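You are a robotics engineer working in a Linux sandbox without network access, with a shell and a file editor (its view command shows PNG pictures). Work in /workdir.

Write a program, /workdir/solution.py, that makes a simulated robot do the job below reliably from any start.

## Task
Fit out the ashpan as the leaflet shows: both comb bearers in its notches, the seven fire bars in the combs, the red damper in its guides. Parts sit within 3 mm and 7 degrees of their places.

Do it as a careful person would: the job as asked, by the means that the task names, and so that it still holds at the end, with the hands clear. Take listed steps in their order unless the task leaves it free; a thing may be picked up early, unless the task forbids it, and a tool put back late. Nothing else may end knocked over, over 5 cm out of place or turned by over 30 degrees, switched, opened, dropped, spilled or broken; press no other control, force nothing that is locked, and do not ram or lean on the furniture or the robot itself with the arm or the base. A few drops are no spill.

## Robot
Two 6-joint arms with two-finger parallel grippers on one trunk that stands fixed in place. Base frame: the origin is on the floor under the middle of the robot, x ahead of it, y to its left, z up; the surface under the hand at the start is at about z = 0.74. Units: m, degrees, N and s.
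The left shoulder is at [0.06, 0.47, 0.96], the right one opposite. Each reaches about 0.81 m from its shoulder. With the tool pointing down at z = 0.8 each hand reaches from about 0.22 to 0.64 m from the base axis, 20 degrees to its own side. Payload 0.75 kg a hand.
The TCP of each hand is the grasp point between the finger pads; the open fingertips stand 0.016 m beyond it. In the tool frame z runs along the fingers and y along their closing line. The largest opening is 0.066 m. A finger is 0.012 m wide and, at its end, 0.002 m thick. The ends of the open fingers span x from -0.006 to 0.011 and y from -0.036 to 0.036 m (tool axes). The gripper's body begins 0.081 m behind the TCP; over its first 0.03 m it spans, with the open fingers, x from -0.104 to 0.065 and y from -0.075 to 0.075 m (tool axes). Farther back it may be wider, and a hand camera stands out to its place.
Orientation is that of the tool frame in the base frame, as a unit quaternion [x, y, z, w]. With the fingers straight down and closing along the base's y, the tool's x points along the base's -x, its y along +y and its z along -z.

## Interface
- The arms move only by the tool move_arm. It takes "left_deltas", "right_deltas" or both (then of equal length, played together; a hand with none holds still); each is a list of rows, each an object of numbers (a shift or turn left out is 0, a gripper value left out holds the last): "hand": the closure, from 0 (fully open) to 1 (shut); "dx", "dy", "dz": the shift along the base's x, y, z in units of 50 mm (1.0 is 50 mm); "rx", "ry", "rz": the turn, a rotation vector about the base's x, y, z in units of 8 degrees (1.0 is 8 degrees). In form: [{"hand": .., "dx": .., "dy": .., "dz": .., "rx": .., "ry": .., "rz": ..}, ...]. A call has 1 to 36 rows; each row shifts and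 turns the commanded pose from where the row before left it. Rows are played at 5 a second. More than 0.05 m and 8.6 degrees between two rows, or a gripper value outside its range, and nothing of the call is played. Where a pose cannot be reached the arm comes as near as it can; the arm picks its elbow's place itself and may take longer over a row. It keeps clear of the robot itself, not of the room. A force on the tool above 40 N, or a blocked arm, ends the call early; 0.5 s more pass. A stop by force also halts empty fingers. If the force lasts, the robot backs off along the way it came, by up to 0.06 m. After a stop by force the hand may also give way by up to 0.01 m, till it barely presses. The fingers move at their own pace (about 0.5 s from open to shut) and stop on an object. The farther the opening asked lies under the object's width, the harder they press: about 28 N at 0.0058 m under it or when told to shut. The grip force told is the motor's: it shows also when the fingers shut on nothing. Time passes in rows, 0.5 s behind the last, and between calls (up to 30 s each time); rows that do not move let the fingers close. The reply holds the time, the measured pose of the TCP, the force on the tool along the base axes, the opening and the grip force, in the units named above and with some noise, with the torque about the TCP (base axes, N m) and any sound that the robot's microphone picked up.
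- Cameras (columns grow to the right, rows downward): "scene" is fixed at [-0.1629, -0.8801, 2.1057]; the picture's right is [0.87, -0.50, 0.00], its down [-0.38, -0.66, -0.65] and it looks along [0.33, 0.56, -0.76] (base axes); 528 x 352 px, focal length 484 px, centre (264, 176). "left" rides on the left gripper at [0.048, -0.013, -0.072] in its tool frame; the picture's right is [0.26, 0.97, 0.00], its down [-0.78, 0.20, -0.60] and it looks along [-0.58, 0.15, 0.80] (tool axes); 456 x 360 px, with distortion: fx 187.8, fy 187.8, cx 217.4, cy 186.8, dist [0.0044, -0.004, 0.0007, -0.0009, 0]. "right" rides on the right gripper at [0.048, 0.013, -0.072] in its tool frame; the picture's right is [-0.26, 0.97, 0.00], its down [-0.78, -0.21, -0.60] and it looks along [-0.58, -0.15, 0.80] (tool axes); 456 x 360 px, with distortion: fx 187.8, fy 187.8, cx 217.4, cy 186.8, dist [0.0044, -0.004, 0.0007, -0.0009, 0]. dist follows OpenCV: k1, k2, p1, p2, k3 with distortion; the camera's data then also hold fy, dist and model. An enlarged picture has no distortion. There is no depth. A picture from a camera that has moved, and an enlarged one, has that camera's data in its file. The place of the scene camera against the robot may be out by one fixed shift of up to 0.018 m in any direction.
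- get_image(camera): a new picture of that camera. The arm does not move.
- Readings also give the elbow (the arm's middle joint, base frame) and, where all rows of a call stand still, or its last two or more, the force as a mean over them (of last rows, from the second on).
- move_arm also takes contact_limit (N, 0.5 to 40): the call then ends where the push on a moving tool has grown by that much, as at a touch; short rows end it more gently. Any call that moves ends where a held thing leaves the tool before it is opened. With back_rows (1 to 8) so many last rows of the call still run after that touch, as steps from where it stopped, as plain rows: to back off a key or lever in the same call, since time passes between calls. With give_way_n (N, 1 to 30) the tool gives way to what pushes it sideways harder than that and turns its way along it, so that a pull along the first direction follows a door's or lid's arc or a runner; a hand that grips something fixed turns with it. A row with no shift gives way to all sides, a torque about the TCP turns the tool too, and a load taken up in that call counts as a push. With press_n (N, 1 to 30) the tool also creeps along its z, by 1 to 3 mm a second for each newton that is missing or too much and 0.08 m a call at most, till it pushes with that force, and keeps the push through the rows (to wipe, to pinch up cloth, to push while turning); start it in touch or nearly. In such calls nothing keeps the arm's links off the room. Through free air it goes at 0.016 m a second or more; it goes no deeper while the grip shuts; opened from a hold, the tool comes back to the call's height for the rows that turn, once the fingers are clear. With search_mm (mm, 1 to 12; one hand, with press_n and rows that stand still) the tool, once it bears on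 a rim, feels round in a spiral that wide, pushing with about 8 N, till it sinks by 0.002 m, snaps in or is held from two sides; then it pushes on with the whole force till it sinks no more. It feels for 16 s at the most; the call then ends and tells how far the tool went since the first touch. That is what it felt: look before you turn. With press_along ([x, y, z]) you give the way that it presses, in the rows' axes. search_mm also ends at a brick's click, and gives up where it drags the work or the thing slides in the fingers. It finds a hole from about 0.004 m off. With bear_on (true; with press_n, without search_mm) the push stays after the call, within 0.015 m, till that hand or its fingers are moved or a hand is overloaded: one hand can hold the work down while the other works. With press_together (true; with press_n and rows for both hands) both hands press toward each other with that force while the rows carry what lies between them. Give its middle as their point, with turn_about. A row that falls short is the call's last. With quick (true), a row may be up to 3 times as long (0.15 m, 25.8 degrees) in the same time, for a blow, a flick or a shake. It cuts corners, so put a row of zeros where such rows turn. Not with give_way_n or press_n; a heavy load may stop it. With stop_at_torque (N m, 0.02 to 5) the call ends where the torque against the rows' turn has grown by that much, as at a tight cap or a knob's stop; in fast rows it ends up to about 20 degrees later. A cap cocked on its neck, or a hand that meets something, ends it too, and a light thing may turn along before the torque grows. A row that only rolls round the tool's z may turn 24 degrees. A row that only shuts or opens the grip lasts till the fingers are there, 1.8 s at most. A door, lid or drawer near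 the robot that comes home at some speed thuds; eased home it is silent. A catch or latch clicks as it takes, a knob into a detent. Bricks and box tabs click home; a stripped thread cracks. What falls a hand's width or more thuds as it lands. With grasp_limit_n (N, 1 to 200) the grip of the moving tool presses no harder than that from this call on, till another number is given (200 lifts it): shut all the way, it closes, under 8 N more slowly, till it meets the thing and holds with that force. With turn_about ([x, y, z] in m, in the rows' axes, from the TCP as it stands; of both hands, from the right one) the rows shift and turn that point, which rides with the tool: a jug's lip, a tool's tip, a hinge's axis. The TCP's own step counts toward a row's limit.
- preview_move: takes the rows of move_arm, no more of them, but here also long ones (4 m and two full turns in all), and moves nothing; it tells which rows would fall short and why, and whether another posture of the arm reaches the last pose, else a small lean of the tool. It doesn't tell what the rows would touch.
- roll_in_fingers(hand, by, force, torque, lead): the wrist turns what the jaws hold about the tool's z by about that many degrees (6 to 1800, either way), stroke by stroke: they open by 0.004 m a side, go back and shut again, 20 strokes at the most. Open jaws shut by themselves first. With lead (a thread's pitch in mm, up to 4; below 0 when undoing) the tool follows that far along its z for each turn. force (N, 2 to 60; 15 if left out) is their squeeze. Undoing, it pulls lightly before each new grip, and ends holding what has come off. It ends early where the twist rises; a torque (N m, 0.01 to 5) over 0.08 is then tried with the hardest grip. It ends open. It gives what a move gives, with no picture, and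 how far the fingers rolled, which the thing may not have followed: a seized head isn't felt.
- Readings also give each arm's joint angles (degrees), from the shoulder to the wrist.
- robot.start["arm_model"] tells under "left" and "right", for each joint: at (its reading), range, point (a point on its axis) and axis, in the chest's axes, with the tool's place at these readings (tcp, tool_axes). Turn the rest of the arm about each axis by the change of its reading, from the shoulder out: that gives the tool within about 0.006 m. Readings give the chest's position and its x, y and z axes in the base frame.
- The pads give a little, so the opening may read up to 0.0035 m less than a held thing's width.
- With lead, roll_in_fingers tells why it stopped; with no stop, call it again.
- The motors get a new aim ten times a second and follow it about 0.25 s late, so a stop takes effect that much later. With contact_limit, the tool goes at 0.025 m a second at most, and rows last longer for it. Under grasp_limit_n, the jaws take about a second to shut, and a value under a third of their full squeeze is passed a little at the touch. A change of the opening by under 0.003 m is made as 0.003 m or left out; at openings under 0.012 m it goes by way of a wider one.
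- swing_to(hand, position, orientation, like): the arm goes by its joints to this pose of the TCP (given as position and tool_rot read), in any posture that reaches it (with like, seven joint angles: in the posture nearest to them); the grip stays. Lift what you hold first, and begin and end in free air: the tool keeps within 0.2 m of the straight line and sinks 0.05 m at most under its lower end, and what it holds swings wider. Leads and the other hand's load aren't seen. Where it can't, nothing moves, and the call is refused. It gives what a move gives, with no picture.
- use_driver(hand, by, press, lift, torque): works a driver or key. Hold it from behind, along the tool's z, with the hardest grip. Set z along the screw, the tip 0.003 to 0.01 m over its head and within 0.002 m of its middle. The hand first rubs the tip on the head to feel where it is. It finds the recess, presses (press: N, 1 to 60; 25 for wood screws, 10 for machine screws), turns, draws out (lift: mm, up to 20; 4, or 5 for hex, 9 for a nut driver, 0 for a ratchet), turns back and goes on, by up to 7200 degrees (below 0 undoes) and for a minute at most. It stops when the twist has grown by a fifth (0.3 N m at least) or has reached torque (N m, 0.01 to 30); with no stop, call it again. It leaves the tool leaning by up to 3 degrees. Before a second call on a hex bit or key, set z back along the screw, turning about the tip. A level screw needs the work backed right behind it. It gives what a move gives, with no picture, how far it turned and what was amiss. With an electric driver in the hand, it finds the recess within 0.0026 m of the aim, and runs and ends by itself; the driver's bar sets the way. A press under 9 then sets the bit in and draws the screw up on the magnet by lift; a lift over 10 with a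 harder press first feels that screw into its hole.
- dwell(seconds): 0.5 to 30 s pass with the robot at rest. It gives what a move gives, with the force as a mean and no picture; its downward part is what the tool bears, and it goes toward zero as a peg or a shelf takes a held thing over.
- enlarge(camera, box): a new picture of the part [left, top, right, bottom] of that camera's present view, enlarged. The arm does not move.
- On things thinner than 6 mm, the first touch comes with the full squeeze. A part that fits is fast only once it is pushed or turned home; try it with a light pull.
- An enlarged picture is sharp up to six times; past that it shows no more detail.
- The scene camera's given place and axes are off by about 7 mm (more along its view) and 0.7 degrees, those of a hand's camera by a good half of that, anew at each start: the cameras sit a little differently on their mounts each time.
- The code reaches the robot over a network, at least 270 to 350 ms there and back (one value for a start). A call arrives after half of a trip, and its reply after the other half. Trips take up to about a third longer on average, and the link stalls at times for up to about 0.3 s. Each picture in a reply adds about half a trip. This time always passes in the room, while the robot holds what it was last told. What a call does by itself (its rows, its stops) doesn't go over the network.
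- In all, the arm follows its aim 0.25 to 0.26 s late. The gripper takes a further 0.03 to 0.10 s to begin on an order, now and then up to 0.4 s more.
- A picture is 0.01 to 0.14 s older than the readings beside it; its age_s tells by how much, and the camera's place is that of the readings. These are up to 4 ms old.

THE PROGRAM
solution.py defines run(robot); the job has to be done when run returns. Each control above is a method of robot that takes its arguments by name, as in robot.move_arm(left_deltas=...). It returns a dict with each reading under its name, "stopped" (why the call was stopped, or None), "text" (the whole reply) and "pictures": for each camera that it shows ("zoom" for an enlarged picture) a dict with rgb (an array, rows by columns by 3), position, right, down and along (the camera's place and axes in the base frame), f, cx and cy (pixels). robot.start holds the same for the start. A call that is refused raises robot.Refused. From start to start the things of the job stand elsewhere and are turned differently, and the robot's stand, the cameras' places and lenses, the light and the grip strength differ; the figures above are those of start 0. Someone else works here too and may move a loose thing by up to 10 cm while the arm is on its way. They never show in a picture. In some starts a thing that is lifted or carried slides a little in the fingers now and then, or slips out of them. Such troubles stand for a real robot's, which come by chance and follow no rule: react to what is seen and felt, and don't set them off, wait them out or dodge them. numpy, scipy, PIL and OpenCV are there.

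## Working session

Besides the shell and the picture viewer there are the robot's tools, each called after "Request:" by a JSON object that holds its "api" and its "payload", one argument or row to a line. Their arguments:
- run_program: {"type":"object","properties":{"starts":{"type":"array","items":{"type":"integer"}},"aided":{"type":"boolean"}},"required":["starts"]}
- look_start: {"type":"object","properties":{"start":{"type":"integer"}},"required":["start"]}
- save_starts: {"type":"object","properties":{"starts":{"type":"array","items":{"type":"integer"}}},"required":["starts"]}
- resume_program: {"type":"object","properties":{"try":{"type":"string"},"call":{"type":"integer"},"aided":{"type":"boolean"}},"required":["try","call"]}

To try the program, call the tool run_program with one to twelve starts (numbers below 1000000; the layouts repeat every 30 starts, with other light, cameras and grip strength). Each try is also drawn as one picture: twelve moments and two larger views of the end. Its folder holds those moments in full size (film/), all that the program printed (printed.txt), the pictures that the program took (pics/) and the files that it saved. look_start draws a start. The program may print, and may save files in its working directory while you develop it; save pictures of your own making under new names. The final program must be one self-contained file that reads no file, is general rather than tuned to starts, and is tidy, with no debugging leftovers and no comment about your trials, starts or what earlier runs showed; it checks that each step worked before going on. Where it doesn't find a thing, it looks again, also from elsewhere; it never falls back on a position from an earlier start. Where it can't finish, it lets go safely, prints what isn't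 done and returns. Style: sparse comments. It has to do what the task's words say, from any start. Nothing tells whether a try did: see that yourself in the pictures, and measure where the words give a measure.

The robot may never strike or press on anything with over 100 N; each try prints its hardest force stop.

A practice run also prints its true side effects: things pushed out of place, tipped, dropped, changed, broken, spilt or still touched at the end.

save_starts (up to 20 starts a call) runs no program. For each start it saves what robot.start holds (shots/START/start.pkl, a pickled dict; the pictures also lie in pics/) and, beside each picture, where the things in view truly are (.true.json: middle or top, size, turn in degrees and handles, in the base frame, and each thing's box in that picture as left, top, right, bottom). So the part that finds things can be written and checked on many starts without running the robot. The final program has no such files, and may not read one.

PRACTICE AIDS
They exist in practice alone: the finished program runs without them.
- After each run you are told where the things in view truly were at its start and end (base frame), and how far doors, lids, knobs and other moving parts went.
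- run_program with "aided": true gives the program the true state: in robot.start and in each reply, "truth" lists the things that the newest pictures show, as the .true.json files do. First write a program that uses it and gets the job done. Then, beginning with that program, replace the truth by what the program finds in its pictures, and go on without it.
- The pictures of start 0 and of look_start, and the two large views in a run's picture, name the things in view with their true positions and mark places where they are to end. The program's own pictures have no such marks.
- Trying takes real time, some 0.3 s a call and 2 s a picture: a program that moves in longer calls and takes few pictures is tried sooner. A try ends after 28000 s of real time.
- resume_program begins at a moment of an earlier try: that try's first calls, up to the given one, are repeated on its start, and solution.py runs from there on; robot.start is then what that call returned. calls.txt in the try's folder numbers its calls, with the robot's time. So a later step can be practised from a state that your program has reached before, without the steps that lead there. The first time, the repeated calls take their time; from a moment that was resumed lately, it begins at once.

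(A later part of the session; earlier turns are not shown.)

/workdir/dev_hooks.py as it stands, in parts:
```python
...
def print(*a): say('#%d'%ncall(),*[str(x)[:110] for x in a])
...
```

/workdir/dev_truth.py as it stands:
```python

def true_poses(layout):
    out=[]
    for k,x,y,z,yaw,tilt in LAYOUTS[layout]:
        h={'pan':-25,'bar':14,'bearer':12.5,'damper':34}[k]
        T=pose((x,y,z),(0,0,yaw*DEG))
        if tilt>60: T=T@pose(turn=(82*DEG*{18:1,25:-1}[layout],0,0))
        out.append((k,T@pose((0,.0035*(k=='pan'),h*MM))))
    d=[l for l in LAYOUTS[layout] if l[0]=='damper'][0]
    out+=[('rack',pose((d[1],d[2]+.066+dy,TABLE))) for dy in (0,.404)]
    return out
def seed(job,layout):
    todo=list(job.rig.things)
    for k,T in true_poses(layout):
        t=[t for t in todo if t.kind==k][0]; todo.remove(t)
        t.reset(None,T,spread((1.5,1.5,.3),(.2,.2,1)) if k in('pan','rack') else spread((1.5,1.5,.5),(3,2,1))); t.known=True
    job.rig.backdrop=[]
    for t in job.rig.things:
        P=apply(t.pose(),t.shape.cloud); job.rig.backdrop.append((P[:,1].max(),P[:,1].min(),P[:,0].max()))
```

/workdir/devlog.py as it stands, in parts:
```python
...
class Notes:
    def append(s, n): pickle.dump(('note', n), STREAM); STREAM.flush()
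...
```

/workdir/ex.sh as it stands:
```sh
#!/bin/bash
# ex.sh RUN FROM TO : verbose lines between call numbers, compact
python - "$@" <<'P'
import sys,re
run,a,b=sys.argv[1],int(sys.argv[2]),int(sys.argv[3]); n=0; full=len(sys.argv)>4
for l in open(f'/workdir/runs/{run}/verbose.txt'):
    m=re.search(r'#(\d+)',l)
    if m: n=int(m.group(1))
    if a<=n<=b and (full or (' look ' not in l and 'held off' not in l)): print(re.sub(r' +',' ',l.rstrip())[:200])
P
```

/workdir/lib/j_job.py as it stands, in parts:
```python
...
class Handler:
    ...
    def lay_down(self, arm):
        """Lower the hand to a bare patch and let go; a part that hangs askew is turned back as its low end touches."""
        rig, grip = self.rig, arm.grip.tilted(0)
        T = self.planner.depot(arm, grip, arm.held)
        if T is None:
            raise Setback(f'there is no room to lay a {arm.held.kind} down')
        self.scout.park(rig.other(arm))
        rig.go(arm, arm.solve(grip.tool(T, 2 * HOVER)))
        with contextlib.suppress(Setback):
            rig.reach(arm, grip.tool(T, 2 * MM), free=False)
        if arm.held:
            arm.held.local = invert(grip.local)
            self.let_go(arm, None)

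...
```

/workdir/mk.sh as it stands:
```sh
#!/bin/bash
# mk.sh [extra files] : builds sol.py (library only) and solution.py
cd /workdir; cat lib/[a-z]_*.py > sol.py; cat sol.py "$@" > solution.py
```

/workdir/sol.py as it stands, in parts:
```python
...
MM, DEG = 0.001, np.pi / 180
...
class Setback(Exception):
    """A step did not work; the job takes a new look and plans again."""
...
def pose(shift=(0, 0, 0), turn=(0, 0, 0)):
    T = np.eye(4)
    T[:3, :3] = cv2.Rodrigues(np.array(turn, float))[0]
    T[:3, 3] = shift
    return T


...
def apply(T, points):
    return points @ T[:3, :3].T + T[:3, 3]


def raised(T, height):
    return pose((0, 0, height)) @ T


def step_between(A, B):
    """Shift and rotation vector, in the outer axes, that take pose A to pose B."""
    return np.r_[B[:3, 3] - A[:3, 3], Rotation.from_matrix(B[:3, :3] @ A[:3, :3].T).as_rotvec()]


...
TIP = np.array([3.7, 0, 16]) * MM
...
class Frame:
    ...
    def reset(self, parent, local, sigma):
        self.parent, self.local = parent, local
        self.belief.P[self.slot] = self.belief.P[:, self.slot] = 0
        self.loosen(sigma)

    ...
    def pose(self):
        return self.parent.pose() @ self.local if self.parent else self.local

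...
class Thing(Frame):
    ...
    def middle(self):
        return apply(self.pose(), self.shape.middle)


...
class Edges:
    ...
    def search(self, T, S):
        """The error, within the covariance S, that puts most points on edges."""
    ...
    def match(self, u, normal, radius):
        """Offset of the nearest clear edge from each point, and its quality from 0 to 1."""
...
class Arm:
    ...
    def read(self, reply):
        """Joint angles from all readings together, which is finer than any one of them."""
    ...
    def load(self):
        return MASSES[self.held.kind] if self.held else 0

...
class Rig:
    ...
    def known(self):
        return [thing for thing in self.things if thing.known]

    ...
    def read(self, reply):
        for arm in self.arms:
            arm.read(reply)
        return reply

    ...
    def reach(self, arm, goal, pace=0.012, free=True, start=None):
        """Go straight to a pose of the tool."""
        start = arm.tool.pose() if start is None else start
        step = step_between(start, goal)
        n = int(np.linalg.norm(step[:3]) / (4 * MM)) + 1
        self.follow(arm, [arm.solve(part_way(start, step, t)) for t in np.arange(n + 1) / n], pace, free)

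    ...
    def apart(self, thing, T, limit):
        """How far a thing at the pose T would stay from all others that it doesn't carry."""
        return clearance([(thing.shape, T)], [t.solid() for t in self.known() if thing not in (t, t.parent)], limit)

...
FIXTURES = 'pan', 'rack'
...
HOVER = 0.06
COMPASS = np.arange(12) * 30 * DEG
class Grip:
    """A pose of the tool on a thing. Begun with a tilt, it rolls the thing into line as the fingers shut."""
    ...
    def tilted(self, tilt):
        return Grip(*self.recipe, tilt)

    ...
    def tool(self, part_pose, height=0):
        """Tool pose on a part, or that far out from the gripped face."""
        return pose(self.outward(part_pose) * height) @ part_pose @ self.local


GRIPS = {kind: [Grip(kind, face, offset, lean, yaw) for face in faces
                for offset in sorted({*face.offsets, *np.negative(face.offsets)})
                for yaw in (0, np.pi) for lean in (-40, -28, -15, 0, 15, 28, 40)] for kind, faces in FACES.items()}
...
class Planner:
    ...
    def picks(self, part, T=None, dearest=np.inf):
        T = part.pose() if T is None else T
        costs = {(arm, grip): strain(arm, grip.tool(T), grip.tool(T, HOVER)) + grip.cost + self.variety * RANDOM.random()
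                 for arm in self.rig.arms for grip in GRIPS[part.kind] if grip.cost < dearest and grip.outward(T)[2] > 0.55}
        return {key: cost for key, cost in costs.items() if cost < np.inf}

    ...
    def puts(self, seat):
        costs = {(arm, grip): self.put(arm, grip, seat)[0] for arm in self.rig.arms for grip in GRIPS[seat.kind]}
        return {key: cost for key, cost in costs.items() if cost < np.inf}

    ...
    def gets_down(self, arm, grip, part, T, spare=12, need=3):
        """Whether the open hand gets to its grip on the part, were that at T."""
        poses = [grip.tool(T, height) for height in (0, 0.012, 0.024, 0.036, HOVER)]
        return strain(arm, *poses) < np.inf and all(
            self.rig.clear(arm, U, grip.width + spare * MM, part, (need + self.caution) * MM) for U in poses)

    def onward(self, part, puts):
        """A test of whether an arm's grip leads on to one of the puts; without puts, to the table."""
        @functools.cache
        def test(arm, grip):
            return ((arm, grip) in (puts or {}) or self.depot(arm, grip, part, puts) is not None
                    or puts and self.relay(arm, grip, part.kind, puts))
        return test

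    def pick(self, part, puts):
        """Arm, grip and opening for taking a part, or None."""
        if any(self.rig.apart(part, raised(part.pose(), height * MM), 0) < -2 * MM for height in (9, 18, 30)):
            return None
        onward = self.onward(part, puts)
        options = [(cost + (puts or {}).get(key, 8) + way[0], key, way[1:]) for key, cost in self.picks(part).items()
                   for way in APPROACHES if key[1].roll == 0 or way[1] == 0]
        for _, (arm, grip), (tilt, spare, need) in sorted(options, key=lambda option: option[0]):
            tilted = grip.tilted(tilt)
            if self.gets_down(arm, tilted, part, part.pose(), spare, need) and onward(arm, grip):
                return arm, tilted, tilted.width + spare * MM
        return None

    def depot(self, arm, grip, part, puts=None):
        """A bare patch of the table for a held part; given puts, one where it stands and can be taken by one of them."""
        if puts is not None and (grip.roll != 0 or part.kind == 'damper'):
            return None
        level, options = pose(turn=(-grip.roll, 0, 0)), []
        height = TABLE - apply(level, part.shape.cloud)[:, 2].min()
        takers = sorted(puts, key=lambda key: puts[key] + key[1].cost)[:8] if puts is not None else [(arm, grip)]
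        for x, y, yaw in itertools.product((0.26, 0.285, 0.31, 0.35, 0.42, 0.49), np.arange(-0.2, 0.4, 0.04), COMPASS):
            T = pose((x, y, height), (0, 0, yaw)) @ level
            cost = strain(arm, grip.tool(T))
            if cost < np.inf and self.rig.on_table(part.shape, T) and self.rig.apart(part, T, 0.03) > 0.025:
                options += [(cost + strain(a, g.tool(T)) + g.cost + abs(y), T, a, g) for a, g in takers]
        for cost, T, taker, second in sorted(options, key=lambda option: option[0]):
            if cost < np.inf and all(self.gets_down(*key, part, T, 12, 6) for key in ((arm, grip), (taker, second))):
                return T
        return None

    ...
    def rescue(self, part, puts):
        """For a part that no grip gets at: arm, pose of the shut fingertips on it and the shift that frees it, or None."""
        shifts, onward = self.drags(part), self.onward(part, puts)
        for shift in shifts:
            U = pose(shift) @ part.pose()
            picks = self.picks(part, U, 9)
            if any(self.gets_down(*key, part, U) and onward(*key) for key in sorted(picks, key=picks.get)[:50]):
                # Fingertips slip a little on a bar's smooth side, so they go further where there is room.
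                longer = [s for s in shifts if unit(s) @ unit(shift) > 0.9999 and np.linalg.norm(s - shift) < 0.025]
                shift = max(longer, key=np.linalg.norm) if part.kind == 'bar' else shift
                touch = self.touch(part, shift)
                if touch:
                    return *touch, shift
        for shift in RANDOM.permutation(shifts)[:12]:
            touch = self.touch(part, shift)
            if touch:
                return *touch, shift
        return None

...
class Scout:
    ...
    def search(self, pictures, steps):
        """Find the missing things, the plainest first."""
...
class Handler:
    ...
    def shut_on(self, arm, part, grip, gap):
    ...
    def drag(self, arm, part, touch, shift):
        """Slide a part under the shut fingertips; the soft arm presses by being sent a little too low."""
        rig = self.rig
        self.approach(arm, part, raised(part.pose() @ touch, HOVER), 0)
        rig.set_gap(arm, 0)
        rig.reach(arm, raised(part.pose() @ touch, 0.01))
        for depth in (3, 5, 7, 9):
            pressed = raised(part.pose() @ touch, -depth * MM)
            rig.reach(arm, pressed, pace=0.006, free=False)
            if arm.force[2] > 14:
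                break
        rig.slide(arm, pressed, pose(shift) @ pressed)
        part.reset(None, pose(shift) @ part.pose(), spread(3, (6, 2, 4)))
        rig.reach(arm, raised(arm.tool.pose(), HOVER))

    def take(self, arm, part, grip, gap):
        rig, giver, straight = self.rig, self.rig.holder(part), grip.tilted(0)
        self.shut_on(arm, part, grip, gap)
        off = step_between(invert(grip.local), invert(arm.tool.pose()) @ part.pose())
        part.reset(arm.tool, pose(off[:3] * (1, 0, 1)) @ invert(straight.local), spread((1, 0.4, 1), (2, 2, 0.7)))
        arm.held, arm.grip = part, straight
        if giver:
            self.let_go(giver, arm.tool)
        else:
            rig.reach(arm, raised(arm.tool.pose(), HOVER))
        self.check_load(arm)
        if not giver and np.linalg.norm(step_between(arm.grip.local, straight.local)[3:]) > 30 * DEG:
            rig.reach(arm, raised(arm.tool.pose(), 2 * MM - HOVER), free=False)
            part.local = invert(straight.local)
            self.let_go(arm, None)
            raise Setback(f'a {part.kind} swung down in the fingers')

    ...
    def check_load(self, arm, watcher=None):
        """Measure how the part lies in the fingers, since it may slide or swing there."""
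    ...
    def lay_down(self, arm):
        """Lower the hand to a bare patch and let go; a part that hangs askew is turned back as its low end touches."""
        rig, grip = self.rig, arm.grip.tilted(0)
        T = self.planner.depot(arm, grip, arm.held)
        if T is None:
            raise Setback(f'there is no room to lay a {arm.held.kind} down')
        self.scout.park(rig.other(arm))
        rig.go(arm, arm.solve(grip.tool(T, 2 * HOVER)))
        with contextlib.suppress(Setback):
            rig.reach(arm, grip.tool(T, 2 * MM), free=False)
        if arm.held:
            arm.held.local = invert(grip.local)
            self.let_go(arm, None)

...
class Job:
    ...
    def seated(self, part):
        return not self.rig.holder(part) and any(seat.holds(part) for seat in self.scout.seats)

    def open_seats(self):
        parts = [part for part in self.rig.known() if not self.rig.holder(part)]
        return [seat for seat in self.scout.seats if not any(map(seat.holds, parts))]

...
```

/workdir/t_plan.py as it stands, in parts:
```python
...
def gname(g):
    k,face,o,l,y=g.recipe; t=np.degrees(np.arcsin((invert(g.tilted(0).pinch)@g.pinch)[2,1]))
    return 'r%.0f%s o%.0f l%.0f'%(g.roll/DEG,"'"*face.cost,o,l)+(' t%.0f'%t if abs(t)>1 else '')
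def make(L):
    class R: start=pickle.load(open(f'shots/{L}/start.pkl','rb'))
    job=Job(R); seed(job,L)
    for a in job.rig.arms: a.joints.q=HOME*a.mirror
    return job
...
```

```bash
cd /workdir && python3 - <<'E'
import glob,re,collections
tot=collections.Counter(); 
for f in sorted(glob.glob('runs/0[123]*_start*/verbose.txt')):
    s=int(re.findall(r'start(\d+)',f)[0])
    sab=100<=s<400
    kind=None; ev=[]; last='';drop=False;tk=0;after=0;lastreach=''
    for l in open(f):
        m=re.match(r'TAKE #(\d+) (\w{3})\d+ \w+ (r-?\d+)',l)
        if m: kind=m.group(2); tk=int(m.group(1)); last='take '+m.group(3); drop=False; tot[kind,'takes']+=1; shut=None
        if re.match(r'(PUT|PASS_ON|SET_DOWN|LAY_DOWN)',l): last=l.split()[0]
        m=re.match(r' *#(\d+) gap . 0.0',l)
        if m: shut=int(m.group(1))
        if 'DROP' in l: drop=True
        if ('slipped' in l or 'stopped in row' in l and 'the h' in l) and not drop and kind:
            n=int(re.search(r'#(\d+)',l).group(1)); ev.append(f'{kind}:{last}:+{n-(shut or n)}'); tot[kind,'slips']+=1
    if ev: print(f.split('/')[1],' '.join(ev))
print(tot)
E
grep -l "DROP.*dam" runs/*/printed.txt | while read f; do echo $f $(tail -1 $f); done
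```

```text
020_start0 bar:take r0:+1
020_start12 bar:take r0:+1 bar:PUT:+50 bar:PUT:+39 bar:take r82:+1
020_start13 bea:take r0:+6
021_start14 dam:take r0:+1
021_start15 bar:PUT:+3 bar:take r0:+1
022_start127 bar:take r0:+1
022_start132 bea:take r0:+1 bea:take r90:+1 bar:take r0:+1
022_start18 bar:take r0:+1
022_start25 bar:PASS_ON:+0 bar:take r82:+1
022_start8 bar:take r0:+1 bar:take r0:+1 bar:PASS_ON:+3
023_start65 bar:take r0:+1
023_start66 bar:take r0:+1
023_start67 bar:take r0:+1
024_start76 bar:take r0:+1
025_start87 bar:SET_DOWN:+7 bar:take r0:+1 bar:take r0:+1 dam:PUT:+3
027_start510 bar:take r0:+1
027_start519 bar:PUT:+58 bar:PASS_ON:+3 bar:PASS_ON:+3
027_start535 bar:take r0:+1
028_start503411 bea:PUT:+3 dam:take r0:+1
029_start490848 bar:take r0:+1
029_start700023 bea:take r0:+1
029_start812348 bea:take r0:+1 bar:take r0:+1
029_start812358 bar:take r-82:+1
029_start812373 bar:take r0:+1 dam:take r0:+1
031_start759187 bar:take r0:+1
032_start487737 bar:PUT:+3 bar:take r82:+1 bar:take r82:+1 bar:take r82:+1
032_start551063 bar:take r0:+1 bar:PUT:+3 bar:take r0:+1
032_start792808 bar:take r0:+1 bar:take r0:+1
032_start856106 bar:take r0:+1 bar:take r0:+1
033_start145 bea:take r0:+1
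033_start274 bar:take r0:+1
033_start487737 bea:take r0:+1 bea:take r0:+1 bar:PUT:+3 bar:PUT:+3
Counter({('bar', 'takes'): 760, ('bea', 'takes'): 239, ('dam', 'takes'): 110, ('bar', 'slips'): 46, ('bea', 'slips'): 9, ('dam', 'slips'): 4})
runs/022_start121/printed.txt #574 All parts are in their places.
runs/022_start125/printed.txt #537 All parts are in their places.
runs/022_start127/printed.txt #1009 Not done: damper
runs/033_start138/printed.txt #933 Not done: damper
runs/033_start145/printed.txt #737 Not done: damper
runs/033_start163/printed.txt #1042 Not done: damper
runs/033_start274/printed.txt #889 Not done: damper
```

```bash
cd /workdir && for r in 021_start14 025_start87 028_start503411 029_start812373; do echo == $r; tail -4 runs/$r/printed.txt | cut -c1-120; grep "dam12\b" runs/$r/verbose.txt | grep "TAKE\|DRAG\|adopt" | cut -c1-120 | tail -5; done; for r in 033_start163 033_start274 033_start138; do echo == $r; n=$(grep -o "DROP #[0-9]* dam" runs/$r/printed.txt | grep -o "[0-9]*"); ./ex.sh $r $((n-8)) $((n+4)); done
```

```text
== 021_start14
#338 Looking again: a move was stopped: stopped in row 5 (right hand): the held thing left the tool; the commanded pose 
#427 All parts are in their places.
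  adopt 1500 dam12 [ 379. -276.  780.] [  0.   0. 180.]
TAKE #330 dam12 right r0' o-36 l28 gap 15 [ 379. -276.  781.] [  -0.    0. -180.]
  adopt 1500 dam12 [ 378. -276.  782.] [  0.   0. 180.]
TAKE #351 dam12 right r0' o-36 l28 gap 15 [ 378. -275.  782.] [ -1.   1. 180.]
TAKE #362 dam12 left r0 o-8 l40 gap 15 [399.   0. 893.] [ 0. -1. 90.]
== 025_start87
#383 Looking again: a part has slipped from the fingers
#443 Looking again: a part has slipped from the fingers
#505 Looking again: something is in the way of the damper
#600 All parts are in their places.
  adopt 1500 dam12 [ 418. -271.  763.] [-90.   0. -13.]
TAKE #456 dam12 right r90 o32 l15 gap 56 [ 417. -270.  760.] [-87. -10. -15.]
TAKE #467 dam12 left r0' o-36 l28 gap 15 [351. -21. 907.] [-45.   0.  30.]
TAKE #480 dam12 right r0 o-8 l40 gap 15 [401.  -1. 892.] [-1.  0. 90.]
TAKE #535 dam12 right r0 o-8 l40 gap 15 [ 261. -201.  775.] [   0.   -0. -120.]
== 028_start503411
#95 Looking again: a part has slipped from the fingers
#388 Looking again: a part has slipped from the fingers
#458 All parts are in their places.
  adopt 600 dam12 [ 440. -224.  780.] [   0.    0. -180.]
  adopt 800 dam12 [ 439. -224.  781.] [  0.   0. 180.]
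TAKE #379 dam12 right r0 o0 l15 gap 15 [ 439. -225.  781.] [ -0.   0. 180.]
  adopt 1500 dam12 [ 439. -224.  781.] [   0.    0. -180.]
TAKE #405 dam12 right r0 o0 l15 gap 15 [ 439. -224.  781.] [ -0.   0. 180.]
== 029_start812373
#151 Looking again: something is in the way of the bearer
#278 Looking again: a part has slipped from the fingers
#415 Looking again: a part has slipped from the fingers
#505 All parts are in their places.
  adopt 1500 dam12 [ 443. -224.  783.] [ 0.  0. -0.]
TAKE #403 dam12 right r0' o-36 l28 gap 15 [ 443. -223.  782.] [ 1. -0. -0.]
  adopt 1500 dam12 [ 446. -224.  781.] [   0.    0. -180.]
TAKE #432 dam12 right r0' o-36 l28 gap 15 [ 446. -224.  781.] [ -0.   0. 180.]
TAKE #446 dam12 left r0 o0 l40 gap 15 [398.   0. 894.] [  0.   0. -90.]
== 033_start163
 #436 gap r 30.0 -> 30.0 0.0 t 798.8
 #439 gap r 15.0 -> 15.0 0.0 t 804.5
 #440 reach r z 96.7 miss [-0.06 -0.54 -1.05] F [0.8 1.2 1. ] gap 15.0
 #441 reach r z 76.7 miss [-0.37 -0.18 0.01] F [ 0.3 -0.5 0.7] gap 15.0
 #442 gap r 0.0 -> 2.3 32.4 t 809.6
 #443 reach r z 136.2 miss [-0.63 -0.1 -2. ] F [-0.5 -0.5 -3.5] gap 2.3
 held [ 1. -0.16 0.97 0.05 1.01 -0. ] doubt [0.3 0.16 0.36 0.18 0.36 0.15]
!! DROP #444 dam12 [ 1. -1. -13.] [ 2. -3. 1.]
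 #445 reach r z 121.9 miss [-0.5 -0.13 -0.29] F [ 4.6 2.2 -1.9] gap 2.3
!! #446 Looking again: a part has slipped from the fingers
BACK_OFF #446 right
BACK_OFF #446 left
== 033_start274
 #521 gap r 30.0 -> 30.1 0.0 t 1012.9
 #524 gap r 15.0 -> 15.0 0.1 t 1018.4
 #525 reach r z 97.8 miss [-0.8 -0.23 -0.59] F [ 0.7 -0.5 1.7] gap 15.0
 #526 reach r z 78.0 miss [-0.23 -0.5 -0.17] F [ 1.7 -0.8 1.4] gap 15.0
 #527 gap r 0.0 -> 2.4 24.9 t 1023.2
 #528 reach r z 137.4 miss [ 0.43 -0.04 -0.21] F [-0.1 0.1 -4.4] gap 2.4
 held [ 2.01 -0.23 2.1 -0.53 0.3 -0.29] doubt [0.37 0.21 1.22 0.2 0.82 0.23]
!! DROP #529 dam12 [ 3. -4. -11.] [ 1. -2. -2.]
 #530 reach r z 126.0 miss [-0.07 0.86 0.26] F [ 3.8 1. -2.5] gap 2.4
!! #531 Looking again: a part has slipped from the fingers
BACK_OFF #531 right
BACK_OFF #531 left
== 033_start138
 #681 gap r 15.0 -> 15.3 0.1 t 1324.5
 #682 reach r z 96.2 miss [-0.2 -1.47 -0.32] F [0.4 0.1 1.1] gap 15.3
 #683 reach r z 96.2 miss [ 0.74 -0.89 0.63] F [-4.4 -1.4 -0.2] gap 15.3
 #684 reach r z 76.3 miss [-0.42 -0.39 0.16] F [-0.5 -0.8 0.9] gap 15.3
 #685 gap r 0.0 -> 2.5 21.4 t 1330.8
 #686 reach r z 136.2 miss [-0.44 -0.95 -1.53] F [ 0.9 -0.1 -3.6] gap 2.5
 held [-0.18 -0.34 0.09 -0.2 -0.19 -0.11] doubt [1.42 0.24 1.53 0.21 1.38 0.27]
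!! DROP #687 dam12 [ -0. 2. -12.] [ 2. 11. 1.]
 #688 reach r z 123.5 miss [ 0.82 -0.13 -0.08] F [-4.4 -1.3 -0.4] gap 2.5
!! #689 Looking again: a part has slipped from the fingers
BACK_OFF #689 right
 #690 gap r 12.5 -> 12.0 0.0 t 1339.7
```

```bash
cd /workdir && ./ex.sh 033_start145 700 740; sed -n 1,212p lib/h_scout.py
```

```text
 #700 reach r z 19.4 miss [4.2 5.04 7.18] F [3.3 3.9 7.7] gap 0.0
 #701 reach r z 19.4 miss [1.29 7.47 7.29] F [2.4 3.8 6.3] gap 0.0
 #702 reach r z 26.6 miss [0.15 0.37 0.1 ] F [1.6 2.1 1.3] gap 0.0
 #703 reach r z 86.7 miss [-0.4 0.54 -0.75] F [-0.9 -0.2 -2.3] gap 0.0
!! #703 Looking again: a damper had to be slid clear
BACK_OFF #703 left
BACK_OFF #703 right
 #704 gap r 12.5 -> 12.0 0.0 t 1419.7
 #705 reach r z 145.7 miss [-1.55 0.73 -0.91] F [-0.4 0.3 -2.4] gap 12.0
 #717 gap r 66.0 -> 66.0 0.0 t 1447.6
 review pan0:0.80 bea3:0.64 bea4:0.50 bar5:0.77 bar6:0.87 bar7:0.88 bar8:0.78 bar9:0.83 bar10:0.82 bar11:0.86
 adopt 1500 dam12 [ 397. -128. 751.] [-101. -5. -31.]
 review dam12:0.81
 searched; missing [] cpu 294 mem 494
 stock dam12 [ 397. -128. 750.] [-99. -6. -32.]
TAKE #726 dam12 right r90 o-32 l15 gap 51 [ 397. -128. 750.] [-99. -6. -32.]
 #727 gap r 51.0 -> 51.0 0.1 t 1470.8
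 #730 reach r z 49.2 miss [-1.19 -2.42 0.78] F [-1.2 -0.6 1. ] gap 51.0
 #731 reach r z 49.2 miss [ 0.08 -0.83 1.1 ] F [-2.6 -2.1 0.3] gap 51.0
 #732 reach r z 29.6 miss [-0.56 0.66 0.87] F [-0.3 0.8 1.1] gap 51.0
 #733 gap r 0.0 -> 43.2 33.1 t 1481.3
 #734 reach r z 90.1 miss [-0.24 -0.29 -3.79] F [ 0.6 0. -2.5] gap 43.2
 held [ 1.27 -0.16 -1.94 0.49 -12.77 0.08] doubt [0.19 0.38 0.17 0.55 0.17 0.37]
PASS_ON #735 right
 swing found [np.float64(0.13)]
!! #737 Looking again: a damper is not where it was expected
BACK_OFF #737 left
BACK_OFF #737 right
LAY_DOWN #737 right
!! #737 The right hand stays where it is: there is no room to lay a damper down
!! #737 Not done: damper
FINAL comb bearer 1 [-0.92 0.25 0.43 -0.94 -0.12 0.11]
FINAL comb bearer 2 [ 0.97 -0.19 0.62 0.43 -0.14 0.1 ]
FINAL fire bar 1 [-0.55 0.95 0.32 0.28 0.01 -0.04]
FINAL fire bar 2 [ 0.32 -1.17 0.25 1.14 0.06 0.07]
FINAL fire bar 3 [ 0.04 -0.56 0.25 0.17 0.05 -0.13]
FINAL fire bar 4 [ 0.5 1.46 0.21 -0.32 -0.08 -0.03]
FINAL fire bar 5 [ 0.73 0.79 0.13 -0.77 -0.13 0.05]
FINAL fire bar 6 [ 0.4 1.07 0.18 -1.44 -0.12 -0. ]
FINAL fire bar 7 [-0.86 -0.24 -0.02 0.85 0.1 -0.09]
FINAL damper [ 21.07 -120.91 132.23 -44.95 -17.42 62.66]
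cpu 296 mem 494


# ---------------------------------------------------------------- taking stock

STOCK = {'pan': 1, 'rack': 2, 'bearer': 2, 'bar': 7, 'damper': 1}
HOME = np.array([10, -5, 105, 0, 75, 0]) * DEG
HALF_TURN = pose(turn=(0, 0, np.pi))
# Views of the left part of the table, mirrored for the narrower right part: spot (x, y), distance, yaw and lean.
SURVEY = [(0.27, 0.33, 0.27, 90, 15), (0.44, 0.39, 0.3, 100, 15), (0.44, 0.2, 0.28, 100, 15), (0.44, 0.02, 0.33, 95, 20),
          (0.34, 0.1, 0.3, -10, 0), (0.54, 0.1, 0.33, -10, -25), (0.55, 0.33, 0.28, 0, -15), (0.26, 0.35, 0.3, -10, 20),
          (0.44, 0.26, 0.28, -85, 0), (0.44, 0.04, 0.31, -85, -15)]


def upright(T, z):
    return pose((T[0, 3], T[1, 3], z), (0, 0, np.arctan2(T[1, 0], T[0, 0])))


def same_place(A, B, distance):
    return np.linalg.norm((A - B)[:3, 3]) < distance and abs(A[:3, 0] @ B[:3, 0]) > 0.98 and A[:3, 2] @ B[:3, 2] > 0.95


class Scout:
    """Looks round with the hand cameras, and keeps the list of things true."""

    def __init__(self, rig):
        self.rig = rig
        rig.things = [Thing(rig.belief, kind) for kind, count in STOCK.items() for _ in range(count)]
        self.pan = rig.things[0]
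        self.seats = leaflet_order(self.pan)

    def look(self, arm, spot=None):
        """A picture, enlarged round the spot if there is one; everything known that it shows is measured."""
        picture = self.rig.snap(arm, spot)
        self.rig.study(picture, self.rig.known())
        return picture

    def park(self, arm):
        if np.abs(arm.joints.q - HOME * arm.mirror).max() > 5 * DEG:
            self.rig.go(arm, HOME * arm.mirror)

    def visit(self, arm, postures):
        """Go to the first of the postures that has room; tells whether there was one."""
        for q in postures:
            path = self.rig.route(arm, q) if arm.allows(q) and self.rig.room(arm, q) > 0.022 else None
            if path is not None:
                with contextlib.suppress(OutOfReach):
                    self.rig.follow(arm, path)
                    return True
        return False

    def tour(self, arm, views):
        """Pictures from those of the views (spot, distance, yaw, lean) that the arm can get to."""
        rig, pictures = self.rig, []
        self.park(rig.other(arm))
        if arm.held is None and arm.gap < 0.06:
            rig.set_gap(arm, WIDEST)
        for spot, distance, yaw, lean in views:
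            angles = (yaw, lean), (yaw, lean + 20), (yaw, lean - 15), (yaw, lean + 40), (yaw / 2, -25), (yaw / 3, -40)
            if self.visit(arm, [viewpoint(arm, spot, distance, a * arm.sign * DEG, b * DEG) for a, b in angles]):
                pictures += [self.look(arm), self.look(arm, spot)]
        return pictures

    def survey(self, twist=0):
        return [picture for arm in self.rig.arms[::-1] for picture in self.tour(arm, [
            (np.array([x, y * max(arm.sign, -0.8), TABLE + 0.03]), distance, yaw + twist, lean)
            for x, y, distance, yaw, lean in SURVEY])]

    def circle(self, spot, distance):
        """Pictures of a spot from several sides."""
        views = [(spot, distance, yaw, lean) for yaw, lean in ((-75, -25), (-15, -20), (80, 20))]
        return [picture for arm in self.rig.arms for picture in self.tour(arm, views)]

    def watch(self, arm, T, shape):
        """Bring the idle arm's camera to where it sees the side of a part at the pose T; None where it can't."""
        rig, points, options = self.rig, apply(T, shape.cloud[::4]), []
        blockers = [(s, invert(B)) for s, B in rig.other(arm).solids() + [self.pan.solid()]]
        for yaw, lean, distance in itertools.product(range(-120, 121, 20), (-45, -30, -15), (0.25, 0.32)):
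            q = viewpoint(arm, points.mean(0), distance, yaw * DEG, lean * DEG)
            if arm.allows(q, 2 * DEG):
                eye = (arm.pose_at(q) @ arm.camera.local)[:3, 3]
                hidden = np.any([s.cast(apply(B, eye), (points - eye) @ B[:3, :3].T) < 1 for s, B in blockers], 0).mean()
                sight = unit(points.mean(0) - eye)
                options.append(((sight @ T[:3, 0]) ** 2 + 2 * (sight[2] + 0.6) ** 2 + 1.5 * hidden + 2 * distance, q))
        return arm if self.visit(arm, [q for _, q in sorted(options, key=lambda option: option[0])[:40]]) else None

    def sightings(self, pictures):
        """What looks like the pan in single pictures: (merit, picture, pose)."""
        out = []
        for picture in pictures[::2]:
            finder = Finder([picture], [])
            found = finder.candidates('pan', askew=True)[:4]
            out += [(merit, picture, T) for merit, T in zip(finder.evidence('pan', found), found) if merit > 250]
        return sorted(out, key=lambda sighting: -sighting[0])

    def calibrate(self, pictures):
        """Find the pan as the place on which most pictures agree, and set both arms right by it."""
        def agreeing(T):
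            return list({p: (merit, p, U) for merit, p, U in sightings[::-1] if same_place(T, U, 0.045)}.values())[::-1]

        sightings = self.sightings(pictures)
        votes = max((agreeing(T) for _, _, T in sightings), key=lambda group: sum(s[0] for s in group), default=[])
        if len(votes) < 2:
            raise Setback('the ashpan is not in sight')
        first = max(votes, key=lambda s: s[0])[2]
        close = self.circle(np.mean([T[:3, 3] for _, _, T in votes], 0) + (0, 0, 0.03), 0.28)
        sightings += self.sightings(close)
        sightings.sort(key=lambda sighting: -sighting[0])
        votes = sorted(agreeing(first), key=lambda s: -s[0])
        if any(sum(p.arm is arm for _, p, _ in votes) < 2 for arm in self.rig.arms):
            raise Setback('the ashpan was not seen well enough')
        self.pan.reset(None, upright(first, TABLE), spread((40, 40, 0.3), (0.1, 0.1, 8)))
        self.pan.known = True
        for _, picture, T in votes:
            T = T if T[:3, 0] @ first[:3, 0] > 0 else T @ HALF_TURN
            self.rig.study(picture, [self.pan], invert(picture.clues.camera) @ T)
        ways = np.array([self.pan.pose(), self.pan.pose() @ HALF_TURN])
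        way = ways[Finder(pictures + close, []).evidence('pan', ways).argmax()]
        self.pan.reset(None, upright(way, TABLE), spread((4, 4, 0.3), (0.1, 0.1, 2)))
        for picture in close + pictures:
            self.rig.study(picture, [self.pan])
        self.rig.note_room(self.pan)
        return pictures + close

    def missing(self, kind=None):
        return [thing for thing in self.rig.things if not thing.known and kind in (None, thing.kind)]

    def likely(self, kind):
        """Poses worth trying: where a thing was last, a part in a seat or a rack's slot, a rack under a part."""
        def in_slots(part):
            return [pose((0, y * MM, IN_RACK[part] * MM)) for y in RACK_SLOTS]

        last = [thing.pose() for thing in self.missing(kind) if thing.pose()[2, 3] > 0.5]
        if kind == 'rack':
            return last + [upright(t.pose() @ invert(T), TABLE) for t in self.rig.known() if t.kind in ('bar', 'bearer')
                           and abs(t.pose()[2, 3] - TABLE - IN_RACK[t.kind] * MM) < 5 * MM for T in in_slots(t.kind)]
        return (last + [self.pan.pose() @ seat.locals[0] for seat in self.seats if seat.kind == kind]
                + [t.pose() @ T for t in self.rig.known() if t.kind == 'rack' and kind != 'pan' for T in in_slots(kind)])

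    def in_pan(self, part):
        return self.pan.known and (np.abs(apply(invert(self.pan.pose()), part.middle())) < (0.085, 0.1, 0.1)).all()

    def settle(self, thing):
        """Whether a thing is in a seat. There it lies flat, and only the seat's play is left to be measured."""
        for seat in self.seats:
            if seat.holds(thing):
                local = min(seat.locals, key=lambda local: np.abs(self.pan.pose() @ local - thing.pose()).sum())
                thing.reset(self.pan, local, spread((1, 1, 0.5), (0.25, 0.5, 0.5)))
                return True
        return False

    def adopt(self, finder, kinds, least, refuted):
        """Give the best places that the finder offers to the missing things of these kinds."""
        options = [(kind, askew, finder.candidates(kind, askew, () if askew else self.likely(kind)))
                   for kind in kinds if self.missing(kind) for askew in ((False,) if kind in FIXTURES else (False, True))]
        for kind, _, found in options:
            if kind == 'pan':
                # Both ways round look much alike, so a pan that was moved is taken to face as before.
                turned = found[:, :3, 0] @ self.pan.pose()[:3, 0] < 0
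                found[turned] = found[turned] @ HALF_TURN
        new = []
        while True:
            offers = [(merit * (0.8 if askew else 1), kind, askew, T)
                      for kind, askew, found in options if self.missing(kind)
                      for merit, T in zip(finder.evidence(kind, found), found) if merit > least]
            for merit, kind, askew, T in sorted(offers, key=lambda offer: -offer[0]):
                around = [t.solid() for t in self.rig.known() if kind not in FIXTURES or t.kind in FIXTURES]
                if (clearance([(SHAPES[kind], T)], around, 0) > -2.5 * MM
                        and not any(kind == k and same_place(T, U, 0.012) for k, U in refuted)):
                    break
            else:
                return new
            thing = self.missing(kind)[0]
            sigma = spread((2, 2, 0.3), (0.1, 0.1, 1)) if kind in FIXTURES else spread(2, (5 if askew else 2, 1, 1))
            thing.reset(None, T, sigma)
            thing.known = True
            self.settle(thing)
            finder.add(thing)
            new.append(thing)

    def search(self, pictures, steps):
        """Find the missing things, the plainest first."""
        refuted = []
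        for least in steps:
            if self.missing():
                finder = Finder(pictures, [t for t in self.rig.known() if not self.rig.holder(t)])
                new = [thing for kinds in (['pan'], ['bar', 'bearer', 'damper'], ['rack'])
                       for thing in self.adopt(finder, kinds, least, refuted)]
                for picture in pictures:
                    self.rig.study(picture, new)
                self.review(pictures, new)
                for thing in new:
                    if not thing.known:
                        refuted.append((thing.kind, thing.pose()))
                        continue
                    self.rig.note_room(thing)
                    if thing.kind not in FIXTURES and self.in_pan(thing):
                        thing.attach(self.pan)
        for picture in pictures:
            picture.clues = None

    def review(self, pictures, things):
        """Give up the places that these pictures speak against."""
        for thing in things:
            refuted = support(pictures, thing, 200) < ENOUGH[thing.kind] - 0.03
            if not self.rig.holder(thing) and (refuted or thing.parent is self.pan and not self.pan.known):
                thing.known = False


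def support(pictures, thing, least):
    """How well the pictures bear out a thing; not a number where they show too few of its edge points."""
    values, counts = np.array([p.support.get(thing, (0, 0)) for p in pictures] + [(0, 0)]).T
    return values @ counts / counts.sum() if counts.sum() >= least else np.nan
```

```bash
cd /workdir && python3 - <<'E'
p='lib/g_plan.py'
s=open(p).read()
old='''    def pick(self, part, puts):
        """Arm, grip and opening for taking a part, or None."""
        if any(self.rig.apart(part, raised(part.pose(), height * MM), 0) < -2 * MM for height in (9, 18, 30)):
            return None
'''
new='''    def way_up(self, part, T):
        """The shift that lifts a part from T, straight or aslant from under what juts out above it; or None."""
        def room(way):
            return min(self.rig.apart(part, pose(share * way) @ T, 2 * MM) for share in (0.15, 0.3, 0.45, 0.6, 0.8))

        ways = HOVER * np.vstack([(0, 0, 1), np.c_[np.cos(COMPASS) / 4, np.sin(COMPASS) / 4, np.ones(12)]])
        rooms = np.array([room(way) - 2 * MM * way[:2].any() for way in ways])
        return ways[rooms.argmax()] if rooms.max() > -2 * MM else None

    def pick(self, part, puts):
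        """Arm, grip and opening for taking a part, or None."""
        if self.way_up(part, part.pose()) is None:
            return None
'''
assert old in s; s=s.replace(old,new)
old='''            if any(self.gets_down(*key, part, U) and onward(*key) for key in sorted(picks, key=picks.get)[:50]):
'''
new='''            if (any(self.gets_down(*key, part, U) and onward(*key) for key in sorted(picks, key=picks.get)[:50])
                    and self.way_up(part, U) is not None):
'''
assert old in s; s=s.replace(old,new)
old='''    def depot(self, arm, grip, part, puts=None):'''
new='''    def depot(self, arm, grip, part, puts=None, room=0.025):'''
assert old in s; s=s.replace(old,new)
old='''        level, options = pose(turn=(-grip.roll, 0, 0)), []'''
new='''        level, options = pose(turn=(-grip.roll, 0, 0)) @ pose(-part.shape.middle), []'''
assert old in s; s=s.replace(old,new)
old='''self.rig.apart(part, T, 0.03) > 0.025:'''
new='''self.rig.apart(part, T, 0.03) > room:'''
assert old in s; s=s.replace(old,new)
open(p,'w').write(s)

p='lib/j_job.py'
s=open(p).read()
old='''        self.shut_on(arm, part, grip, gap)
        off = step_between('''
new='''        self.shut_on(arm, part, grip, gap)
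        down, way = arm.tool.pose(), self.planner.way_up(part, part.pose())
        off = step_between('''
assert old in s; s=s.replace(old,new)
old='''        else:
            rig.reach(arm, raised(arm.tool.pose(), HOVER))
        self.check_load(arm)'''
new='''        else:
            rig.reach(arm, raised(down, HOVER) if way is None else pose(way) @ down)
        self.check_load(arm)'''
assert old in s; s=s.replace(old,new)
old='''            rig.reach(arm, raised(arm.tool.pose(), 2 * MM - HOVER), free=False)'''
new='''            rig.reach(arm, raised(down, 2 * MM), free=False)'''
assert old in s; s=s.replace(old,new)
old='''        T = self.planner.depot(arm, grip, arm.held)
        if T is None:
            raise Setback(f'there is no room to lay a {arm.held.kind} down')
'''
new='''        for room in (0.025, 0.004):
            T = self.planner.depot(arm, grip, arm.held, room=room)
            if T is not None:
                break
        else:
            raise Setback(f'there is no room to lay a {arm.held.kind} down')
'''
assert old in s; s=s.replace(old,new)
open(p,'w').write(s)
E
./mk.sh; cat > t_lift.py <<'E'
import sol as S, state, numpy as np, sys, time
from sol import *
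from t_plan import gname, make
np.set_printoptions(precision=1,suppress=True,linewidth=200)
for call in (335,338):
    job=state.load('033_start600025',call,S); rig=job.rig; pl=job.planner
    part=rig.things[5]; t0=time.time(); w=pl.way_up(part,part.pose()); print(part.middle()/MM,None if w is None else w/MM,time.time()-t0)
    for w in ([0,0,60],[0,-15,60],[-7.5,-13,60],[7.5,-13,60]):
        w=np.array(w)*MM
        print(w/MM,np.array([rig.apart(part,pose(s*w)@part.pose(),5*MM) for s in np.arange(0,1.01,.1)])/MM)
    p=pl.pick(part,pl.puts(job.open_seats()[0])); print(p and (p[0].side,gname(p[1]),p[2]))
job=state.load('033_start600025',299,S); rig=job.rig; pl=job.planner; part=rig.things[5]
t0=time.time(); r=pl.rescue(part,pl.puts(job.open_seats()[0])); print(r[0].side,apply(r[1],TIP)/MM,r[2]/MM,time.time()-t0)
for L in range(30):
    job=make(L); pl=job.planner; out=[]
    for t in job.rig.known():
        if t.kind not in FIXTURES:
            w=pl.way_up(t,t.pose())
            if w is None or w[:2].any(): out.append((t.kind,(t.middle()/MM).round(),None if w is None else w/MM))
    if out: print(L,out)
E
python3 t_lift.py
```

```text
[ 325.  -106.3  743.9] [ -7.5 -13.   60. ] 0.04150986671447754
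[ 0.  0. 60.] [-0.3 -0.5 -0.3 -0.6 -0.3 -0.8 -4.7 -4.7 -4.1 -1.6  4.3]
[  0. -15.  60.] [-0.3  0.8  2.2  3.4  3.1  2.1  4.2  4.6  5.   5.   5. ]
[ -7.5 -13.   60. ] [-0.3  0.8  1.8  2.9  3.9  2.5  3.1  3.6  4.5  5.   5. ]
[  7.5 -13.   60. ] [-0.3  0.6  1.8  2.8  3.9  2.3  2.9  3.3  4.6  5.   5. ]
('right', 'r-82 o7 l-28', np.float64(0.034))
[ 322.7 -106.4  745.9] [ -0. -15.  60.] 0.04530501365661621
[ 0.  0. 60.] [-0.5 -0.5 -0.5 -0.5 -0.5 -2.6 -4.5 -3.7 -4.5  0.5  5. ]
[  0. -15.  60.] [-0.5  0.9  2.5  3.5  2.8  3.4  3.5  4.8  5.   5.   5. ]
[ -7.5 -13.   60. ] [-0.5  0.8  2.   3.2  2.4  2.5  2.8  3.5  4.7  5.   5. ]
[  7.5 -13.   60. ] [-0.5  0.9  1.8  3.1  2.4  2.4  2.8  3.6  4.5  5.   5. ]
('right', 'r-82 o7 l-28', np.float64(0.034))
right [ 20.   -5.3 -13.3] [-71.9   2.9   0. ] 7.470587968826294
```

```bash
cd /workdir && cat > t_lay.py <<'E'
from t_plan import *
for L in (25,18,13,4,27):
    job=make(L); pl=job.planner
    parts=[t for t in job.rig.known() if t.kind not in FIXTURES]
    for seat in job.scout.seats[:9]:
        p=next(t for t in parts if t.kind==seat.kind and not job.seated(t)); p.reset(job.scout.pan,seat.locals[0],np.zeros(6))
    out=[]
    for kind in ('damper','bar','bearer'):
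        part=next(t for t in parts if t.kind==kind)
        for arm in job.rig.arms:
            gs=[g for g in GRIPS[kind] if g.cost<3.2]; gs=[gs[i] for i in np.random.default_rng(L).permutation(len(gs))[:6]]
            n=[sum(pl.depot(arm,g,part,room=r) is not None for g in gs) for r in (0.025,0.004)]
            out.append((kind,arm.side[0],*n))
    print(L,out,flush=True)
E
(time timeout 200 python3 t_lay.py) 2>&1 | grep -v "^$\|user\|sys" & (time timeout 200 python3 t_plan.py "[25,18,27]") 2>&1 | cut -c1-600 | grep -v "^$\|user\|sys"; wait; nproc
```

```text
25 24s r o-21 l28 | r o0 l15 | r o0 l15 | l o15 l28 | l o0 l28 | l o0 l15 | l o0 l15 | l o0 l15 | DRAG r at [  0.    -5.34 -13.25] by [-71.96   2.51   0.  ] 7s | r r82 o7 l0 => o28 l-40 | r o-8 l28
18 15s PULL l o-48 l28 sw90 [-43.  12.  18.] 7s | r o0 l28 | r o-32 l28 | r o0 l28 | l o0 l28 | l o0 l28 | l o0 l28 | l o0 l28 | r o0 l15 -table(0.31 -0.08)-> l o0 l28 | DRAG l at [ 20.     4.08 -13.43] by [-23.94   1.67   0.  ] 1s | l r-82 o7 l0 => o-28 l40 -table(0.31 0.16)-> l o0 l40 | r o0 l28
27 11s r o-21 l28 | r o0 l15 | r o0 l15 | r o0 l15 | l o0 l15 -table(0.28 0.04)-> r o0 l15 | l o0 l15 -table(0.28 0.00)-> r o0 l15 | l o0 l40 | l o0 l28 | l o0 l28 | r o-8 l40
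real	0m50.722s
25 [('damper', 'l', 6, 6), ('damper', 'r', 4, 5), ('bar', 'l', 6, 6), ('bar', 'r', 4, 4), ('bearer', 'l', 6, 6), ('bearer', 'r', 3, 3)]
18 [('damper', 'l', 6, 6), ('damper', 'r', 6, 6), ('bar', 'l', 6, 6), ('bar', 'r', 6, 6), ('bearer', 'l', 6, 6), ('bearer', 'r', 6, 6)]
13 [('damper', 'l', 6, 6), ('damper', 'r', 6, 6), ('bar', 'l', 6, 6), ('bar', 'r', 6, 6), ('bearer', 'l', 6, 6), ('bearer', 'r', 6, 6)]
4 [('damper', 'l', 6, 6), ('damper', 'r', 6, 6), ('bar', 'l', 6, 6), ('bar', 'r', 6, 6), ('bearer', 'l', 6, 6), ('bearer', 'r', 6, 6)]
27 [('damper', 'l', 6, 6), ('damper', 'r', 6, 6), ('bar', 'l', 6, 6), ('bar', 'r', 6, 6), ('bearer', 'l', 6, 6), ('bearer', 'r', 6, 6)]
real	1m44.388s
2
```

```bash
cd /workdir && python3 - <<'E'
p='lib/j_job.py'
s=open(p).read()
old=s[s.index("        rig, grip = self.rig, arm.grip.tilted(0)\n        for room"):s.index("            if T is not None:\n                break")]
new='''        rig, (kind, face, offset, held_lean, yaw) = self.rig, arm.grip.recipe
        for lean, room in itertools.product((held_lean, 15), (0.025, 0.004)):
            grip = Grip(kind, face, offset, lean, yaw)
            T = self.planner.depot(arm, grip, arm.held, room=room)
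'''
s=s.replace(old,new).replace("raise Setback(f'there is no room to lay a {arm.held.kind} down')","raise Setback(f'there is no room to lay a {kind} down')")
open(p,'w').write(s)
E
./mk.sh; grep -n "def lay_down" -A20 lib/j_job.py; cat > t_lay.py <<'E'
from t_plan import *
for L in (25,):
    job=make(L); pl=job.planner
    parts=[t for t in job.rig.known() if t.kind not in FIXTURES]
    for seat in job.scout.seats[:9]:
        p=next(t for t in parts if t.kind==seat.kind and not job.seated(t)); p.reset(job.scout.pan,seat.locals[0],np.zeros(6))
    for kind in ('damper','bar','bearer'):
        part=next(t for t in parts if t.kind==kind); arm=job.rig.arms[1]
        for g in GRIPS[kind]:
            if g.recipe[3]==15 and g.cost<2.5 and g.recipe[4]==0:
                print(kind,gname(g),[pl.depot(arm,g,part,room=r) is not None for r in (0.004,)],end='; ',flush=True)
E
timeout 100 python3 t_lay.py
```

```text
209:    def lay_down(self, arm):
210-        """Lower the hand to a bare patch and let go; a part that hangs askew is turned back as its low end touches."""
211-        rig, (kind, face, offset, held_lean, yaw) = self.rig, arm.grip.recipe
212-        for lean, room in itertools.product((held_lean, 15), (0.025, 0.004)):
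213-            grip = Grip(kind, face, offset, lean, yaw)
214-            T = self.planner.depot(arm, grip, arm.held, room=room)
215-            if T is not None:
216-                break
217-        else:
218-            raise Setback(f'there is no room to lay a {kind} down')
219-        self.scout.park(rig.other(arm))
220-        rig.go(arm, arm.solve(grip.tool(T, 2 * HOVER)))
221-        with contextlib.suppress(Setback):
222-            rig.reach(arm, grip.tool(T, 2 * MM), free=False)
223-        if arm.held:
224-            arm.held.local = invert(grip.local)
225-            self.let_go(arm, None)
226-
227-    def back_off(self, arm):
228-        """After a setback: note a lost part, and draw the hand out of the work."""
229-        rig = self.rig
damper r0 o-8 l15 [True]; damper r0 o0 l15 [True]; damper r0 o8 l15 [True]; damper r90 o-32 l15 [True]; damper r90 o32 l15 [True]; damper r-90 o-32 l15 [True]; damper r-90 o32 l15 [True]; bar r0 o0 l15 [True]; bar r180 o-14 l15 [True]; bar r180 o0 l15 [True]; bar r180 o14 l15 [True]; bar r82 o-7 l15 [False]; bar r82 o0 l15 [False]; bar r82 o7 l15 [False]; bar r-82 o-7 l15 [True]; bar r-82 o0 l15 [True]; bar r-82 o7 l15 [True]; bearer r0 o-21 l15 [True]; bearer r0 o-10 l15 [True]; bearer r0 o0 l15 [True]; bearer r0 o10 l15 [True]; bearer r0 o21 l15 [True]; bearer r0' o-10 l15 [True]; bearer r0' o10 l15 [True]; bearer r180 o-21 l15 [True]; bearer r180 o0 l15 [True]; bearer r180 o21 l15 [True]; bearer r90 o-10 l15 [False]; bearer r90 o10 l15 [False]; bearer r-90 o-10 l15 [False]; bearer r-90 o10 l15 [False]; 
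```

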